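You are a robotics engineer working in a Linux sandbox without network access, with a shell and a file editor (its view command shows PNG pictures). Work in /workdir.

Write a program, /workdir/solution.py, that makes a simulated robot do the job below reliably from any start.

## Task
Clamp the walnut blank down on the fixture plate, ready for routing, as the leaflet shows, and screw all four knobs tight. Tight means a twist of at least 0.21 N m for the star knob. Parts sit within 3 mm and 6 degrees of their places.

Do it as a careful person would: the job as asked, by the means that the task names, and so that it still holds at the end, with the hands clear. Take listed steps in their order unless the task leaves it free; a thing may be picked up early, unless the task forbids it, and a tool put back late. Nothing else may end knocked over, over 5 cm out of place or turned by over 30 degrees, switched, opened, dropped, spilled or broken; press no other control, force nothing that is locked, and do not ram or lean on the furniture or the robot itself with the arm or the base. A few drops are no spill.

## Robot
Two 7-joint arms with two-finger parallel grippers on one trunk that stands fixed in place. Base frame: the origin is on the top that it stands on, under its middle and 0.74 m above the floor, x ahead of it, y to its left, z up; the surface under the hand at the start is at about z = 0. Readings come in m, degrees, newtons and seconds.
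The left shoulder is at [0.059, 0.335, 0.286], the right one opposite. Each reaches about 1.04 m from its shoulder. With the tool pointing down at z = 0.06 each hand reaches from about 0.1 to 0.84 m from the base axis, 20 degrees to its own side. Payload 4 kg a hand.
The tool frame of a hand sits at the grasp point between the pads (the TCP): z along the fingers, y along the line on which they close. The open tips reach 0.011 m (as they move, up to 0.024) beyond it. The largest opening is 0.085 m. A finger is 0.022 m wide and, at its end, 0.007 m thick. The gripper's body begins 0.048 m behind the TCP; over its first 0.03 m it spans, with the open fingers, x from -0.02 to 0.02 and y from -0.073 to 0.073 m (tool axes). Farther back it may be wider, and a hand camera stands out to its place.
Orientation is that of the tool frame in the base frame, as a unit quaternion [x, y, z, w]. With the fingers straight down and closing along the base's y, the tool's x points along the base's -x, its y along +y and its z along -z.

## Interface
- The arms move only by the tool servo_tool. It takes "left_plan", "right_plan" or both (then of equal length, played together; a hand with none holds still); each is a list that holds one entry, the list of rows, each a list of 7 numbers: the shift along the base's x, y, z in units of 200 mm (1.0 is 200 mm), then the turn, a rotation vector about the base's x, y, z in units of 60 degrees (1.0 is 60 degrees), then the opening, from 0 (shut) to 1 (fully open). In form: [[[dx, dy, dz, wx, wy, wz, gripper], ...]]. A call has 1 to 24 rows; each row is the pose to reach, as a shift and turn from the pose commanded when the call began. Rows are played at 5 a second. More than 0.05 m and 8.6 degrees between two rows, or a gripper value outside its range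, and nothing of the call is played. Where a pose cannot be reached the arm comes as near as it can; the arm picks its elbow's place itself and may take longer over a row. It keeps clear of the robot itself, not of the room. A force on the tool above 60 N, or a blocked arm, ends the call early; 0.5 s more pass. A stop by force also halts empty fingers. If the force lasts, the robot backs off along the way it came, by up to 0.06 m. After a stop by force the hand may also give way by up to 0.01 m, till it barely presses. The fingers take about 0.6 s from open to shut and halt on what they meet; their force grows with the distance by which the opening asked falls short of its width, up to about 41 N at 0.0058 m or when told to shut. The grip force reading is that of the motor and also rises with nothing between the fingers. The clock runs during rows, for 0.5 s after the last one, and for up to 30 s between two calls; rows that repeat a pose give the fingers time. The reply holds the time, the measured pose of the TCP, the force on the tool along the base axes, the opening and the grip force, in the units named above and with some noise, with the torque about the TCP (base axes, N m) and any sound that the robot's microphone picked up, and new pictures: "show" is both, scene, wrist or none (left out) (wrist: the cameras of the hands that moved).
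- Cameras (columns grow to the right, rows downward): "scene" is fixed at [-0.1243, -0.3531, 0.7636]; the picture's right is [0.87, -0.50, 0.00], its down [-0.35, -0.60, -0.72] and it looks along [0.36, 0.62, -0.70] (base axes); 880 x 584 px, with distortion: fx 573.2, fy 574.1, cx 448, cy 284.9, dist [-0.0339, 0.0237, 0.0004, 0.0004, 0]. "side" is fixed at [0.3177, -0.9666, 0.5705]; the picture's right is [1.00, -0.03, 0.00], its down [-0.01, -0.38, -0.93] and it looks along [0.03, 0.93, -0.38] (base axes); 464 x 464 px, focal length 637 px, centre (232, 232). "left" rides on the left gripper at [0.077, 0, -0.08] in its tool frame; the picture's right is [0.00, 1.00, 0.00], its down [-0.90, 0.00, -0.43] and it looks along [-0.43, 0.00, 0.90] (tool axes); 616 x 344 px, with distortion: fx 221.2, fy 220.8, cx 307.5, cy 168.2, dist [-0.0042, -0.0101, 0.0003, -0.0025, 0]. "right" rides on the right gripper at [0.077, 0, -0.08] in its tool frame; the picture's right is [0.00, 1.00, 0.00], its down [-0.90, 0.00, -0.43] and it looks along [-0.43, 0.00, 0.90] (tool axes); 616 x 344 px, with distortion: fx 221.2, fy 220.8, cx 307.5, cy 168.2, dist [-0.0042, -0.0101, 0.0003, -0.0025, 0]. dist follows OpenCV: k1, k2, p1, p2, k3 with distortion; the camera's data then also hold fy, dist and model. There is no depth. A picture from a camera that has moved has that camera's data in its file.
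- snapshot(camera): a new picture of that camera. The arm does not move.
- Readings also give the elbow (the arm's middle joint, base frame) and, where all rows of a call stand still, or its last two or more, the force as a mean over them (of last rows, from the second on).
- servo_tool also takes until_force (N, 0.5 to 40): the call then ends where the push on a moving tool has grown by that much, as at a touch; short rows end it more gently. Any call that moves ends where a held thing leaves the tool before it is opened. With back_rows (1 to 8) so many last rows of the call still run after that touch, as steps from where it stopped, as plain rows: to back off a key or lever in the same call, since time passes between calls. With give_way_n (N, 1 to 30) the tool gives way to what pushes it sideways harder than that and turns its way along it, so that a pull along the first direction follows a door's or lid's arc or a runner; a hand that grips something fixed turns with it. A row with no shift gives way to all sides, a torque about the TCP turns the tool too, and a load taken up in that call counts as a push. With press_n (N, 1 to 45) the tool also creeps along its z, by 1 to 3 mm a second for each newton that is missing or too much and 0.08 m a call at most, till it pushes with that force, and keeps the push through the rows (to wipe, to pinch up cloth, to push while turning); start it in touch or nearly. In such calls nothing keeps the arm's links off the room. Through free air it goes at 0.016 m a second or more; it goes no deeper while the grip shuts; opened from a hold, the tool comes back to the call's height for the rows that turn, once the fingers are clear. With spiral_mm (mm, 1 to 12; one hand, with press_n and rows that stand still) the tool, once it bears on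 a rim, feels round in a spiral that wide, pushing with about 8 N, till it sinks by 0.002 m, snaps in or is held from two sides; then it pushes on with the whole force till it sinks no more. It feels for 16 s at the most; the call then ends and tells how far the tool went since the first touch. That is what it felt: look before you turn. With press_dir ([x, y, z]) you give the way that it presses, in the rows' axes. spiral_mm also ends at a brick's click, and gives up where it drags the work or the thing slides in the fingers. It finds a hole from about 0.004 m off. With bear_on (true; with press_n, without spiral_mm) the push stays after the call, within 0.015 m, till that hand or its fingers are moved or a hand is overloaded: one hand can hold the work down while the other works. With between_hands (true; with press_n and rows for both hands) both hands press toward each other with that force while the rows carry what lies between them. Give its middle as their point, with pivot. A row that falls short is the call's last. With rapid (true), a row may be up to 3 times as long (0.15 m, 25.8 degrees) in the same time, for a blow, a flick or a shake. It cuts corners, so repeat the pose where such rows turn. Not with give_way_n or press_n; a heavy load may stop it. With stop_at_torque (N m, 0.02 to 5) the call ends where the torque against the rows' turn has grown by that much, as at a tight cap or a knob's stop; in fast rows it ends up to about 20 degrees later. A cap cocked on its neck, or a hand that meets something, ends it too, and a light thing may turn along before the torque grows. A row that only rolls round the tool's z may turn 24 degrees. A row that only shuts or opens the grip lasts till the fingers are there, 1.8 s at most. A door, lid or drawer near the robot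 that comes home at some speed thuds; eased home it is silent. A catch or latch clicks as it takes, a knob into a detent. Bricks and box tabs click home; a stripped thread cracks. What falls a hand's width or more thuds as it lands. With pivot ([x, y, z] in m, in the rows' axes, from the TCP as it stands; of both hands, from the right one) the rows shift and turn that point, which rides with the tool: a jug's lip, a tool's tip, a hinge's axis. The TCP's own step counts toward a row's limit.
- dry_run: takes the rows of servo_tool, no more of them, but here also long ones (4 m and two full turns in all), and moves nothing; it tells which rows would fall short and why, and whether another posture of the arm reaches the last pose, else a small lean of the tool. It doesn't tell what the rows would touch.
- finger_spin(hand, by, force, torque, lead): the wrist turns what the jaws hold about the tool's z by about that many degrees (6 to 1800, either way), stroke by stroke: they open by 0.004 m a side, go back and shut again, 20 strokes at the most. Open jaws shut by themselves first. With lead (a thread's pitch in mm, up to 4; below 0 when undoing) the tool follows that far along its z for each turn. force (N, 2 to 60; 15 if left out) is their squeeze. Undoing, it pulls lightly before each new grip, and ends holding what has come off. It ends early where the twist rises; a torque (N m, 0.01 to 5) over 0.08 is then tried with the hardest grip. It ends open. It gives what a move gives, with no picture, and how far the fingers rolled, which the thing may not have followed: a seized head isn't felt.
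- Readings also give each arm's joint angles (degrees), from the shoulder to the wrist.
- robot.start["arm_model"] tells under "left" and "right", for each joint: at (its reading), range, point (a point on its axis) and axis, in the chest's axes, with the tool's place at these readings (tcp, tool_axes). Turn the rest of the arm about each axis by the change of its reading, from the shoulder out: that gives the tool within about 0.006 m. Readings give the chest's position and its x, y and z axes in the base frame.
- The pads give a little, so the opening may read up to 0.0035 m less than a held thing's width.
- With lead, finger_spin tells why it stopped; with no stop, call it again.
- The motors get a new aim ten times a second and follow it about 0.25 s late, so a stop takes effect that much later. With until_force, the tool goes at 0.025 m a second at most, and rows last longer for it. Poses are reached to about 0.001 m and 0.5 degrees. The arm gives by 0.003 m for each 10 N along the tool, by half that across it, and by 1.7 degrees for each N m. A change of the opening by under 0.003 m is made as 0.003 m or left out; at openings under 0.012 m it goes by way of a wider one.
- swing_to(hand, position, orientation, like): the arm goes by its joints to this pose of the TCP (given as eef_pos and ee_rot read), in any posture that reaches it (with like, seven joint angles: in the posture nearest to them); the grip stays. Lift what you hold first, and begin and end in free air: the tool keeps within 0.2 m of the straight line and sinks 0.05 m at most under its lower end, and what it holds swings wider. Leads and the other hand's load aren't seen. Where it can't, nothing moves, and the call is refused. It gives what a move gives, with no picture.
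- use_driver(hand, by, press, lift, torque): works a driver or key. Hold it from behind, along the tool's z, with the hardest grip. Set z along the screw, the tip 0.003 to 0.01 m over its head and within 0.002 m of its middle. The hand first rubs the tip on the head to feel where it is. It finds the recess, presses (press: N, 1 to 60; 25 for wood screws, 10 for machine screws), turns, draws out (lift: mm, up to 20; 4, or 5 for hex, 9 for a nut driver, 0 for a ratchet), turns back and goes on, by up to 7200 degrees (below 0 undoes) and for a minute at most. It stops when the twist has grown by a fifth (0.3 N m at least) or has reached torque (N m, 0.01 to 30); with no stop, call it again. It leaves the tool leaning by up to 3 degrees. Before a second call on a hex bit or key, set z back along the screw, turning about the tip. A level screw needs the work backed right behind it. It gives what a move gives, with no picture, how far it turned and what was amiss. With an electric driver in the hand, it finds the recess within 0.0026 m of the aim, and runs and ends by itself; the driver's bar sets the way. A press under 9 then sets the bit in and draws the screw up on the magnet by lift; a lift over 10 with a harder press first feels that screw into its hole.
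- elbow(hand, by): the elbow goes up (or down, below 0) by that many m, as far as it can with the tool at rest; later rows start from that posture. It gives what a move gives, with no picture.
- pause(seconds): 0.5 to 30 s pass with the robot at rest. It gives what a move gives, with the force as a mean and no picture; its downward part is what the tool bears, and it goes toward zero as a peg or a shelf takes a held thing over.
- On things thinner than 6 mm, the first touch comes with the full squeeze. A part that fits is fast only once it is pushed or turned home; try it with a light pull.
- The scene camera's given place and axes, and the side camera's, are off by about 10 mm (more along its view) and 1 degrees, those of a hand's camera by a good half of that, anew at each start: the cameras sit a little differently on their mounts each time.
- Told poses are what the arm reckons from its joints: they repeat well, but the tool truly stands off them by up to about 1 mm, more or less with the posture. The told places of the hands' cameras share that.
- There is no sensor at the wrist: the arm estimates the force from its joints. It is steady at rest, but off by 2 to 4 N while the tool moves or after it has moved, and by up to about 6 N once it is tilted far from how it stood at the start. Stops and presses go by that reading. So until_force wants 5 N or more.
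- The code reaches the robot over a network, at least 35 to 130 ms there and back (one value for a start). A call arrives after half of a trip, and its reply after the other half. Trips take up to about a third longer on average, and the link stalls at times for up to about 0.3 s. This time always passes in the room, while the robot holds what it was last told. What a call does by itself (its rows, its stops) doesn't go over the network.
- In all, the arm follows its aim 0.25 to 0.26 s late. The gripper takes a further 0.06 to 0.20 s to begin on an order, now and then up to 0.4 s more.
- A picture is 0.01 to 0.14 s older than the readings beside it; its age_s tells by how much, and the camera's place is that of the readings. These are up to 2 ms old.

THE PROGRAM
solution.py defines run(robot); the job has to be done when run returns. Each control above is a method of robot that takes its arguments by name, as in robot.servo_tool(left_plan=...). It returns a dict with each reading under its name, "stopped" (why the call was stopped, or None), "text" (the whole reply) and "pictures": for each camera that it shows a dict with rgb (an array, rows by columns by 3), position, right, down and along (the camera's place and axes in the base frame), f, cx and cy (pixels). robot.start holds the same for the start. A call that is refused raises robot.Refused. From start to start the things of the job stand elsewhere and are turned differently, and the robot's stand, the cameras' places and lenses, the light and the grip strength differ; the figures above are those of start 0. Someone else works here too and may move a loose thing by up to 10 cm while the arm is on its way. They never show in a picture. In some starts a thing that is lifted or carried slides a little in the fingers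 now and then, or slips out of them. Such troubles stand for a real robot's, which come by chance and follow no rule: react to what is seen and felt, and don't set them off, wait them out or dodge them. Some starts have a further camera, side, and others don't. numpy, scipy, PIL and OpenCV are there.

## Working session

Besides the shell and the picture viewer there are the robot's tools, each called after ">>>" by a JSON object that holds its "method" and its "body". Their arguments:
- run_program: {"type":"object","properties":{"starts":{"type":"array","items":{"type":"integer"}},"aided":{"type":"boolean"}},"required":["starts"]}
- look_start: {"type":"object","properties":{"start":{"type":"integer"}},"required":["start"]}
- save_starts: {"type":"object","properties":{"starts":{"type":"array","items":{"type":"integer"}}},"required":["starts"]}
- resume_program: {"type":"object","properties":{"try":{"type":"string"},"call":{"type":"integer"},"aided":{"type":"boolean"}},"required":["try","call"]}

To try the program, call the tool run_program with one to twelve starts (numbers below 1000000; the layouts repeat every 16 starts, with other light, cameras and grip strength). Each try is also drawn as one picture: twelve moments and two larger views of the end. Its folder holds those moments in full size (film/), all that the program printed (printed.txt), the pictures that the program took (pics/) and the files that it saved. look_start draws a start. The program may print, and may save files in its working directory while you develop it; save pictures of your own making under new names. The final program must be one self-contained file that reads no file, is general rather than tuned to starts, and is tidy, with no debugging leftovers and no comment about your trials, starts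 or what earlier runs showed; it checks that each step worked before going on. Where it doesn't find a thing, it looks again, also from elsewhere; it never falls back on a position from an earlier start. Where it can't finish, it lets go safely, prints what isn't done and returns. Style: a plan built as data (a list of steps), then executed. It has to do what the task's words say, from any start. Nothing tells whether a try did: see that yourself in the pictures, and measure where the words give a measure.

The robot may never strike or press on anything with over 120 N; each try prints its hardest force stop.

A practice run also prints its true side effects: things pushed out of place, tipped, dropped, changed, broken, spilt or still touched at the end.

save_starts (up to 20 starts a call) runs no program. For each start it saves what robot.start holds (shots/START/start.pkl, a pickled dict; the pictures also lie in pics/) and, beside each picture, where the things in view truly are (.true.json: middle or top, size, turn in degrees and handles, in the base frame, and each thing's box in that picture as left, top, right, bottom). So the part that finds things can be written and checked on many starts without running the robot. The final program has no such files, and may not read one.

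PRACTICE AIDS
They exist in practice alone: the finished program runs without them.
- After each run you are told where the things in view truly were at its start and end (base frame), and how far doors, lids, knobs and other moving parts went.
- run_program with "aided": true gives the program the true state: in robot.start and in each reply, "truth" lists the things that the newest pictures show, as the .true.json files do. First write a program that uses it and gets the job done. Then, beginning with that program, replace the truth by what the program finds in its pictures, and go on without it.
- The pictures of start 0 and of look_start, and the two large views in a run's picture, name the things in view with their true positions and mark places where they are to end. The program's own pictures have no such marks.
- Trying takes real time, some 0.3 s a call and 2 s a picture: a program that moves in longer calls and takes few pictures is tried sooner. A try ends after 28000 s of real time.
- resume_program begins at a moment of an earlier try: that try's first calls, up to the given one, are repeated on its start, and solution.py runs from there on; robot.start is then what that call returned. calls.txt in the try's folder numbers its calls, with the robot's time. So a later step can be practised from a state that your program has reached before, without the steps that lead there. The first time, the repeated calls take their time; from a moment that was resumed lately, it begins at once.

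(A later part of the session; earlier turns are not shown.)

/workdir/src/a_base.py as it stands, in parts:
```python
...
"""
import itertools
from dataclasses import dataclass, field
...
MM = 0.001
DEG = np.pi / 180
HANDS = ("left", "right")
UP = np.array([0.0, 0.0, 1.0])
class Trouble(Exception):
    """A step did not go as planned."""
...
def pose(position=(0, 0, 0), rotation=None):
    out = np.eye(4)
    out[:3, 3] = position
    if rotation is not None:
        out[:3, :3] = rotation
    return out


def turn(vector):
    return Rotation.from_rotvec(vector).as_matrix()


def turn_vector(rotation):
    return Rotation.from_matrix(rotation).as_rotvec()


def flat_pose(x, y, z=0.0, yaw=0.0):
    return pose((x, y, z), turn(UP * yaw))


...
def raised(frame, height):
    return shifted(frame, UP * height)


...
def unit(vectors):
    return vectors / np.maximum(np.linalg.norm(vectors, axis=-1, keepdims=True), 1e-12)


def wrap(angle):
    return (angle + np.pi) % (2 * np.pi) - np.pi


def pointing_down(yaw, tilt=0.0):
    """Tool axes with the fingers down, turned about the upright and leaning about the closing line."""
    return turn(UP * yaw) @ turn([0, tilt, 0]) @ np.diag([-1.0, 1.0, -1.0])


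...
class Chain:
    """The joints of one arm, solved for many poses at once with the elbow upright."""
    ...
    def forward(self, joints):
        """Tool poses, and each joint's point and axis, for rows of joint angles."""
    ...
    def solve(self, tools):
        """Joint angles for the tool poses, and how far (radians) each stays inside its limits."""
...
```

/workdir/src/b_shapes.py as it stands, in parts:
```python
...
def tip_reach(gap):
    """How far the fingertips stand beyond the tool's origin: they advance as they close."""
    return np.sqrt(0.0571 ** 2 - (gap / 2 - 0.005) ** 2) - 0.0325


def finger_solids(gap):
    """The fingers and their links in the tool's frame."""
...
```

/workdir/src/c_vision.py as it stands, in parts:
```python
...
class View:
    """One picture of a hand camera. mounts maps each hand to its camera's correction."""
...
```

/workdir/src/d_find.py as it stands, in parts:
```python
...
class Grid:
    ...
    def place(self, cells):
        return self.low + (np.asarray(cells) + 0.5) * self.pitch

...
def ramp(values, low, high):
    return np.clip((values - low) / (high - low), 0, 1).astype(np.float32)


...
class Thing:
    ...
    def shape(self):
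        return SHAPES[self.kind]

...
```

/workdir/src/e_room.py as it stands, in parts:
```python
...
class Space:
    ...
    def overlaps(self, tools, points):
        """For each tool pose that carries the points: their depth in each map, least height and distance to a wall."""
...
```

```bash
cd /workdir && cat > src/f_arms.py <<'E'


# ---------------------------------------------------------------- the arms

class Arms:
    """Readings, pictures and moves of the two arms."""

    def __init__(self, robot):
        self.robot, self.reading = robot, robot.start
        chest = np.array(robot.start["chest position"])
        self.chains = {hand: Chain(robot.start["arm_model"][hand], chest) for hand in HANDS}
        self.mounts = {hand: np.zeros(6) for hand in HANDS}
        self.opening = dict.fromkeys(HANDS, OPEN)

    def tool(self, hand):
        return pose(self.reading[f"{hand}_eef_pos"], Rotation.from_quat(self.reading[f"{hand}_ee_rot"]).as_matrix())

    def joints(self, hand):
        return np.radians(self.reading[f"{hand}_joint angles"])

    def gap(self, hand):
        return float(np.clip(self.reading[f"{hand}_finger_gap"], 0, OPEN))

    def call(self, control, **arguments):
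        try:
            self.reading = getattr(self.robot, control)(**arguments)
        except self.robot.Refused as refusal:
            raise Trouble(f"{control} was refused: {refusal}") from None
        trace(self, control, arguments)  # DEV
        return self.reading["stopped"]

    def view(self, hand):
        """The hand's picture in the latest reply."""
        solids = []
        for side in HANDS:
            links = self.chains[side].links(self.joints(side))[0]
            solids += [rod(links[k], links[k + 1], ARM_RADIUS) for k in range(3 if side == hand else 4)]
            if side != hand:
                solids += [solid.at(self.tool(side)) for solid in finger_solids(OPEN) + [PALM] + HOUSINGS[:4]]
        picture = self.reading["pictures"].get(hand) or self.robot.snapshot(camera=hand)["pictures"][hand]
        return View(picture, hand, self.tool(hand), self.gap(hand), self.mounts, solids)

    def play(self, hand, tools, look=False, **options):
        """Play one row for each tool pose. Returns why the arm stopped early, or None."""
        tools, base = list(tools), self.tool(hand)
        while tools:
            some, tools = tools[:22], tools[22:]
            rows = [[*(tool[:3, 3] - base[:3, 3]) / 0.2, *turn_vector(tool[:3, :3] @ base[:3, :3].T) / (60 * DEG),
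                     self.opening[hand] / OPEN] for tool in some]
            stopped = self.call("servo_tool", **{f"{hand}_plan": [np.array(rows).tolist()]},
                                show="wrist" if look and not tools else "none", **options)
            if stopped:
                return stopped
            base = some[-1]
        return None

    def move(self, hand, path, stride=0.04, rest=0, **options):
        """Follow the path in rows of at most stride, and stand still for rest rows at its end."""
        tools = spaced([self.tool(hand)] + list(path), stride, 7.8 * DEG)
        return self.play(hand, tools + tools[-1:] * rest, **options)

    def look(self, hand, path=(), stride=0.04):
        """Follow the path through free air and take a picture at its end."""
        if self.move(hand, list(path) or [self.tool(hand)], stride, rest=1, look=True):
            raise Trouble(f"the {hand} arm was stopped: {self.reading['stopped']}")
        return self.view(hand)

    def set_opening(self, hand, opening, look=False):
        self.opening[hand] = min(opening, OPEN)
        self.play(hand, [self.tool(hand)] * 2, look)

    def swing(self, hand, tool):
        """Go to the pose by the joints, into the posture with the elbow upright."""
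        joints = self.chains[hand].solve(tool)[0][0]
        if self.call("swing_to", hand=hand, position=tool[:3, 3].tolist(), like=np.degrees(joints).tolist(),
                     orientation=Rotation.from_matrix(tool[:3, :3]).as_quat().tolist()):
            raise Trouble(f"the {hand} arm was stopped: {self.reading['stopped']}")


def spaced(path, stride, swivel):
    """Poses along the path, after its first, at even steps of at most stride and swivel."""
    steps = [(b[:3, 3] - a[:3, 3], turn_vector(b[:3, :3] @ a[:3, :3].T)) for a, b in zip(path, path[1:])]
    marks = np.cumsum([0] + [max(np.linalg.norm(shift) / stride, np.linalg.norm(spin) / swivel, 1e-9)
                             for shift, spin in steps])
    poses = []
    for mark in np.linspace(0, marks[-1], int(marks[-1]) + 2)[1:]:
        k = min(np.searchsorted(marks, mark), len(steps)) - 1
        share = (mark - marks[k]) / (marks[k + 1] - marks[k])
        poses.append(pose(path[k][:3, 3] + share * steps[k][0], turn(share * steps[k][1]) @ path[k][:3, :3]))
    return poses
E
cat > src/g_grasps.py <<'E'


# ---------------------------------------------------------------- grasps, rests and places

def surface_points(solid, spacing, grow):
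    """Points on the faces of a body of the hand that can meet something, moved outward by grow."""
    hull, points = ConvexHull(solid.corners), []
    for triangle, plane in zip(solid.corners[hull.simplices], hull.equations):
        if plane[2] > -0.5:
            count = int(np.linalg.norm(triangle - np.roll(triangle, 1, 0), axis=1).max() / spacing) + 1
            weights = [(i, j, count - i - j) for i in range(count + 1) for j in range(count + 1 - i)]
            points.append(np.array(weights) / count @ triangle + grow * plane[:3])
    points = np.vstack(points)
    points = points[np.unique((points / spacing).round(), axis=0, return_index=True)[1]]
    return np.vstack([points, solid.corners + grow * unit(solid.corners - solid.middle)])


@functools.lru_cache(maxsize=None)
def hand_points(*gaps):
    """Points on the hand in the tool's frame, with the fingers at each of the gaps (whole millimetres)."""
    points = [surface_points(solid, 16 * MM, 4 * MM) for solid in [PALM] + HOUSINGS]
    for gap in gaps:
        for k, solid in enumerate(finger_solids(gap * MM)):
            points.append(surface_points(solid, 5.5 * MM, 0) if k % 4 == 0 else surface_points(solid, 11 * MM, 2 * MM))
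    return np.vstack(points)


@dataclass(eq=False)
class Grasp:
    tool: np.ndarray    # the tool's pose in the part's frame
    width: float
    cost: float
    square: bool        # the fingers come straight down the part's upright axis


# For each kind, in millimetres: closing direction, width, the gripped face's two corners,
# the point that the pads centre on, how far the tips go past it, and a cost.
X, Y = np.eye(3)[:2]
PINCHES = {
    "pin": [(Y, 12, (-1, 0, 0), (1, 0, 50), (0, 0, 40), 10, 0)],
    "blank": [(Y, 56, (-40, 0, 0), (40, 0, 19), (x, 0, 9.5), 5.5, abs(x) / 10) for x in (0, 22, -22, 50, -50)],
    "block": [(X, 40, (0, -10, 2), (0, 10, 33), (0, 0, 20), 6, 0), (Y, 20, (-20, 0, 0), (20, 0, 26), (0, 0, 17), 5, 1)],
    "strap": [(side * Y, 24, (-44, 0, 0), (22, 0, 12), (x, 0, 6), 3.5, cost)
              for side in (1, -1) for x, cost in ((-2, 0), (10, 2), (-16, 1), (-30, 3))]
             + [(side * X, 75, (-6.5, -12, 0), (-6.5, 12, 4), (-6.5, 0, 4), 2.4, 6) for side in (1, -1)],
    "knob": [(Y, 30, (-9, 0, 13), (9, 0, 25), (0, 0, 19), 8, 0)],
}


@functools.lru_cache(maxsize=None)
def grasps_of(kind):
    """Grasps from all round each closing line, costed by how little of the face the pads cover."""
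    grasps = []
    for closing, width, low, high, centre, deepest, cost in PINCHES[kind]:
        face = np.array(list(itertools.product(*(np.linspace(a, b, int(2 * (b - a)) + 1) for a, b in zip(low, high)))))
        whole = None
        for angle in range(0, 360, 15):
            along = turn(closing * angle * DEG) @ -UP
            axes = np.c_[np.cross(closing, along), closing, along]
            x, _, z = ((face - centre) @ axes).T
            for depth in np.arange(deepest, -6.6, -2.5):
                covered = np.sum((np.abs(x) <= 11) & (z <= depth) & (z > depth - 30))
                whole = whole or covered
                if covered > 0.38 * whole and z.min() > depth - 62:
                    origin = np.array(centre) * MM + along * (depth * MM - tip_reach(width * MM))
                    shallow = 5 * max(1 - covered / whole, 0) + 0.05 * (deepest - depth)
                    grasps.append(Grasp(pose(origin, axes), width * MM, cost + shallow, angle == 0))
    return grasps


def turns(count):
    return [flat_pose(0, 0, 0, 2 * np.pi * k / count) for k in range(count)]


def overturned(frames, height):
    return frames + [frame @ pose((0, 0, height * MM), turn(X * np.pi)) for frame in frames]


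# The turns after which a part looks the same.
SYMMETRIES = {"pin": overturned(turns(16), 50), "blank": overturned(turns(2), BLANK_HEIGHT), "block": turns(2),
              "strap": turns(1), "knob": turns(6)}


def resting(kind, tipped):
    """The part's pose when it rests on a level top with its middle over the origin, tipped by a turn in degrees."""
    rotation = turn(np.array(tipped) * DEG)
    middle = rotation @ SHAPES[kind].middle
    return pose((-middle[0], -middle[1], -(SHAPES[kind].corners @ rotation[2]).min()), rotation)


RESTS = {kind: [resting(kind, tipped) for tipped in [(0, 0, 0)] + others] for kind, others in {
    "pin": [(0, 90, 0)], "blank": [], "block": [(90, 0, 0), (0, 90, 0), (180, 0, 0)],
    "strap": [(180, 0, 0), (90, 0, 0), (-90, 0, 0)], "knob": [(180, 0, 0), (90, 0, 0)]}.items()}


@dataclass(eq=False)
class Slot:
    kind: str
    pose: np.ndarray    # in the plate's frame
    entry: float        # how far above its seat the part first meets something
    thing: object = None


def slots():
    def at(kind, x, y, z, degrees, entry):
        return Slot(kind, flat_pose(x * MM, y * MM, z * MM, degrees * DEG), entry * MM)

    clamp_level = PLATE_TOP + BLANK_HEIGHT
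    knob_level = clamp_level + STRAP_HEIGHT
    return ([at("pin", 0, j * PIN_Y, PLATE_TOP - PIN_DEPTH, 0, PIN_DEPTH) for j in (1, -1)]
            + [at("blank", 0, 0, PLATE_TOP, 90, 50 - PIN_DEPTH)]
            + [at("block", i * POCKET_X, j * STUD_Y, PLATE_TOP - POCKET_DEPTH, 90, POCKET_DEPTH) for i, j in CORNERS]
            + [at("strap", i * STUD_X, j * STUD_Y, clamp_level, 90 + 90 * i, STUD_TOP - clamp_level) for i, j in CORNERS]
            + [at("knob", i * STUD_X, j * STUD_Y, knob_level, 0, STUD_TOP - knob_level) for i, j in CORNERS])
E
cat > src/h_planner.py <<'E'


# ---------------------------------------------------------------- planning

HOVER = 0.065


def arm_spheres(chain, joints):
    """Centres and radii of spheres that cover an arm and its hand, for rows of joint angles."""
    links, shares = chain.links(joints), np.linspace(0, 1, 7)[1:, None]
    centres = [links[:, None, k] + shares * (links[:, None, k + 1] - links[:, None, k]) for k in range(4)]
    return np.concatenate(centres, 1), np.r_[np.full(23, ARM_RADIUS), 0.115]


@dataclass
class Hold:
    """One way for a hand to hold a part where it rests or is to rest."""
    hand: str
    grasp: Grasp
    symmetry: np.ndarray
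    opening: float

    def tool(self, part):
        return part @ self.symmetry @ self.grasp.tool


@dataclass
class Move:
    thing: Thing
    take: Hold
    leave: Hold
    goal: object        # a Slot, or a pose on the bench
    cost: float


class Planner:
    """Chooses grasps, vantage points and paths that the arms can reach without touching anything."""

    def __init__(self, arms, bench):
        self.arms, self.bench = arms, bench
        self.parks, self.failed = {}, []

    def other_arm(self, hand):
        other = HANDS[hand == "left"]
        chain = self.arms.chains[other]
        joints = chain.solve(self.parks[other])[0] if other in self.parks else self.arms.joints(other)
        centres, radii = arm_spheres(chain, joints)
        return centres[0], radii

    def posture_cost(self, hand, tools, space):
        """Joint angles for the tool poses, and a cost that grows near joint limits, walls and the other arm."""
        chain = self.arms.chains[hand]
        joints, room = chain.solve(tools)
        centres, radii = arm_spheres(chain, joints)
        others, other_radii = self.other_arm(hand)
        apart = (np.linalg.norm(centres[:, :, None] - others, axis=3) - other_radii - radii[:, None]).min((1, 2))
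        to_walls = (space.to_walls(centres[:, :18]) - ARM_RADIUS).min(1)
        cost = 4 * ramp(room, 20 * DEG, 0) + 5 * ramp(apart, 0.05, 0.0) + 0.3 * np.abs(joints[:, 6])
        return joints, np.where((room > 2 * DEG) & (apart > 0) & (to_walls > 0.005), cost, np.inf)

    def hold_costs(self, hand, kind, poses, space, symmetries, grasps):
        """For each pose of the part and each grasp: the least cost, and a function that gives that Hold."""
        tools = np.array(poses)[:, None, None] @ np.array(symmetries) @ np.array([g.tool for g in grasps])[:, None]
        costs, openings = np.full(tools.shape[:3], np.inf), np.zeros(tools.shape[:3])
        lean = np.arccos(np.clip(-tools[..., 2, 2], -1, 1))
        widths = np.broadcast_to(np.array([g.width for g in grasps])[:, None], costs.shape)
        lowest = tools[..., 2, 3] + tip_reach(widths) * tools[..., 2, 2] - 0.011 * np.abs(tools[..., 2, 0])
        level = np.abs(tools[..., 2, 1]) < 0.5
        for width in np.unique(widths):
            chosen = np.flatnonzero((widths == width) & (lean < 52 * DEG) & (lowest > 1.2 * MM) & level)
            if not len(chosen):
                continue
            some = tools.reshape(-1, 4, 4)[chosen]
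            above = some + pose(UP * HOVER) - np.eye(4)
            cost = np.maximum(*(self.posture_cost(hand, t, space)[1] for t in (some, above))) + 5 * lean.flat[chosen]
            for side, tool in self.failed:
                near = np.linalg.norm(some[:, :3, 3] - tool[:3, 3], axis=1) < 0.015
                cost += 8 * (side == hand) * near * (np.sum(some[:, :3, :3] * tool[:3, :3], (1, 2)) > 2.9)
            chosen, some, cost = (a[np.isfinite(cost)] for a in (chosen, some, cost))
            for play, extra in ((5, 0), (2.5, 2)) if len(chosen) else ():
                opening = min(width + 2 * play * MM, OPEN)
                total = cost + extra + space.cost(some, hand_points(round(width / MM), round(opening / MM)))
                better = total < costs.flat[chosen]
                costs.flat[chosen[better]], openings.flat[chosen[better]] = total[better], opening

        def hold(p, g):
            s = np.argmin(costs[p, g])
            return Hold(hand, grasps[g], symmetries[s], openings[p, g, s])

        return costs.min(2) + [g.cost / 2 for g in grasps], hold

    def next_move(self, kind, active):
        """The best next move for a part of that kind: to a free slot, or else to a better place on the bench."""
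        bench, grasps = self.bench, grasps_of(kind)
        free = [slot for slot in bench.slots if slot.kind == kind and slot.thing is None]
        space, seats, takes, moves = bench.space(), {}, {}, []
        for hand in HANDS:
            poses = [bench.plates[hand] @ slot.pose for slot in free]
            costs, hold = self.hold_costs(hand, kind, poses, space, turns(24) if kind == "knob" else SYMMETRIES[kind], grasps)
            seats[hand] = np.where([g.square or kind != "knob" for g in grasps], costs, np.inf), hold
        for thing in bench.loose(kind):
            around = bench.space(thing)
            for hand in HANDS:
                costs, hold = self.hold_costs(hand, kind, [thing.pose], around, SYMMETRIES[kind], grasps)
                takes[thing, hand] = costs + 2 * (hand != active), hold
                total = takes[thing, hand][0] + seats[hand][0]
                s, g = np.unravel_index(np.argmin(total), total.shape)
                moves.append(Move(thing, hold(0, g), seats[hand][1](s, g), free[s], total[s, g]))
        if min(move.cost for move in moves) > 42:
            moves += self.detours(kind, takes, seats, space)
        best = min(moves, key=lambda move: move.cost)
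        if not np.isfinite(best.cost):
            raise Trouble(f"no hand can bring a {kind} to its place")
        return best

    def detours(self, kind, takes, seats, space):
        """Moves that set a part down on a free spot, from where one or two more bring it to a slot."""
        spots = self.free_spots(space, SHAPES[kind].radius)
        poses = [flat_pose(*spot) @ yaw @ rest for spot in spots for rest in RESTS[kind]
                 for yaw in turns(8 if kind == "strap" else 12)[:8 if kind == "strap" else 6]]
        if not poses:
            return []
        stops = {hand: self.hold_costs(hand, kind, poses, space, SYMMETRIES[kind], grasps_of(kind)) for hand in HANDS}
        onward = np.min([(stops[hand][0] + seats[hand][0].min(0)).min(1) for hand in HANDS], 0)
        further = [(stops[hand][0] + (stops[hand][0] + onward[:, None]).min(0)).min(1) for hand in HANDS]
        onward, moves = np.minimum(onward, np.min(further, 0) + 12), []
        for (thing, hand), (costs, hold) in takes.items():
            total = costs + stops[hand][0] + onward[:, None] + 12
            p, g = np.unravel_index(np.argmin(total), total.shape)
            moves.append(Move(thing, hold(0, g), stops[hand][1](p, g), poses[p], total[p, g]))
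        return moves

    def free_spots(self, space, radius):
        """For each hand alone and for both, the roomiest spots of bench within easy reach."""
        grid = space.GRID
        points = grid.points(0)
        empty = (space.tops.max(2) < 0) & (points[..., 0] > 0.03) & (space.to_walls(points) > 0.08)
        room = cv2.distanceTransform(empty.astype(np.uint8), cv2.DIST_L2, 3) * grid.pitch
        ease = [ramp(np.abs(np.linalg.norm(points[..., :2] - self.arms.chains[hand].shoulder[:2], axis=2) - 0.46), 0.24, 0.12)
                for hand in HANDS]
        near = ramp(np.linalg.norm(points - self.bench.plate[:3, 3], axis=2), 1.5, 0.2)
        spots = []
        for reach in (np.minimum(*ease), *ease):
            value = np.minimum(room, radius + 0.04) * reach * near * (room > radius - 0.005)
            cell = np.unravel_index(np.argmax(value), value.shape)
            if value[cell] > 0 and all(np.linalg.norm(grid.place(cell) - spot) > 0.05 for spot in spots):
                spots.append(grid.place(cell))
        return spots

    def choose_parks(self):
        """For each hand the pose farthest out to its own side that is clear."""
        space, self.parks, parks = self.bench.space(), {}, {}
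        for hand, side in zip(HANDS, (1, -1)):
            foot = self.arms.chains[hand].shoulder[:2]
            tools = np.array([pose((*foot + 0.28 * np.array([np.cos(bearing), np.sin(bearing)]), 0.33),
                                   pointing_down(bearing + np.pi)) for bearing in side * np.arange(0, 71, 10) * DEG])
            clear = space.overlaps(tools, hand_points(85))[2] > 0.03
            parks[hand] = tools[np.flatnonzero(clear).max(initial=0)]
        self.parks = parks

    def vantage(self, hand, spot, distance, earlier=()):
        """A tool pose from which the hand's camera sees the spot, turned otherwise than the earlier ones, and its cost."""
        space, mount, tools, costs = self.bench.space(), self.bench.cameras[hand], [], []
        for yaw, tilt, aside in itertools.product(range(0, 360, 15), (0, 12, 25, 40, 55), (0, -0.4, 0.4)):
            axes = pointing_down(yaw * DEG, tilt * DEG)
            sight = axes @ mount[:3, :3] @ unit(np.array([aside, -0.12, 1]))
            tools.append(pose(spot - distance * sight - axes @ mount[:3, 3], axes))
            alike = sum(np.exp(4 * (np.sum(axes * tool[:3, :3]) - 3) / 2) for tool in earlier)
            costs.append(14 * (1 + sight[2]) + abs(aside) + 0.02 * tilt + 14 * alike)
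        tools = np.array(tools)
        joints, posture = self.posture_cost(hand, tools, space)
        costs = costs + posture + 0.8 * np.abs(joints - self.arms.joints(hand)).max(1)
        costs += 3 * space.cost(tools, np.vstack([hand_points(85), hand_points(85) + UP * 0.03]))
        return tools[np.argmin(costs)], costs.min()

    def route(self, hand, goal, without=None, load=()):
        """A path to the goal that goes up, over everything on the way, and down again."""
        arms, space = self.arms, self.bench.space(without)
        chain, start = arms.chains[hand], arms.tool(hand)
        gaps = {round(arms.gap(hand) / MM), round(max(arms.opening[hand], arms.gap(hand)) / MM)}
        points = np.vstack([hand_points(*sorted(gaps)), np.reshape(load, (-1, 3))])
        first, last = chain.solve([start, goal])[0]
        first[6] = arms.joints(hand)[6] + wrap(first[6] - arms.joints(hand)[6])
        ways = [[first, last]]
        for drawn_in in (np.radians([0, 10, 0, 105, 0, 65, 0]), np.radians([0, -3, 0, 118, 0, 65, 0])):
            ways.append([first] + [drawn_in + joints * [1, 0, 0, 0, 0, 0, 1] for joints in (first, last)] + [last])
        best = (np.inf, None)
        for way in ways:
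            joints = np.vstack([np.linspace(a, b, 2 + int(np.abs(b - a).max() / (1.5 * DEG))) for a, b in zip(way, way[1:])])
            tools = chain.forward(joints)[0]
            tools[:, 2, 3] = np.linspace(start[2, 3], goal[2, 3], len(tools))
            tools[0], tools[-1] = start, goal
            depths, lows, _ = space.overlaps(tools, points)
            along = np.r_[0, np.cumsum(np.linalg.norm(np.diff(tools[:, :2, 3], axis=0), axis=1))]
            close = np.abs(along - along[:, None]) < 0.04
            for layers, penalty in (([4, 6], 0), ([2, 5], 3), ([1], 10)):
                needed = tools[:, 2, 3] + np.maximum(np.maximum(depths[:, layers].max(1), -lows) + 0.022, 0)
                if needed.max() > 0.45:
                    continue
                needed = np.maximum(tools[:, 2, 3], np.where(close & (needed > tools[:, 2, 3]), needed, 0).max(1))
                path = tools.copy()
                path[:, 2, 3] = np.minimum(np.maximum.accumulate(needed), np.maximum.accumulate(needed[::-1])[::-1])
                walls = space.overlaps(path, points)[2]
                posture = self.posture_cost(hand, path[2:-2:2], space)[1] if len(path) > 4 else np.zeros(1)
                cost = (penalty + posture.max() + 8 * ramp(walls.min(), min(0.03, walls[0], walls[-1]) - MM, -MM)
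                        + 10 * path[:, 2, 3].max() + 0.02 * len(path))
                if walls.min() > min(0.003, walls[0] - MM, walls[-1] - MM) and cost < best[0]:
                    best = (cost, list(path) + [goal])
                if cost < np.inf:
                    break
        if best[1] is None:
            self.failed.append((hand, raised(goal, -HOVER)))
            raise Trouble(f"the {hand} arm has no clear way")
        return best[1]
E
sed -i 's/^import itertools/import functools\nimport itertools/' src/a_base.py
```

```text
(no output)
```

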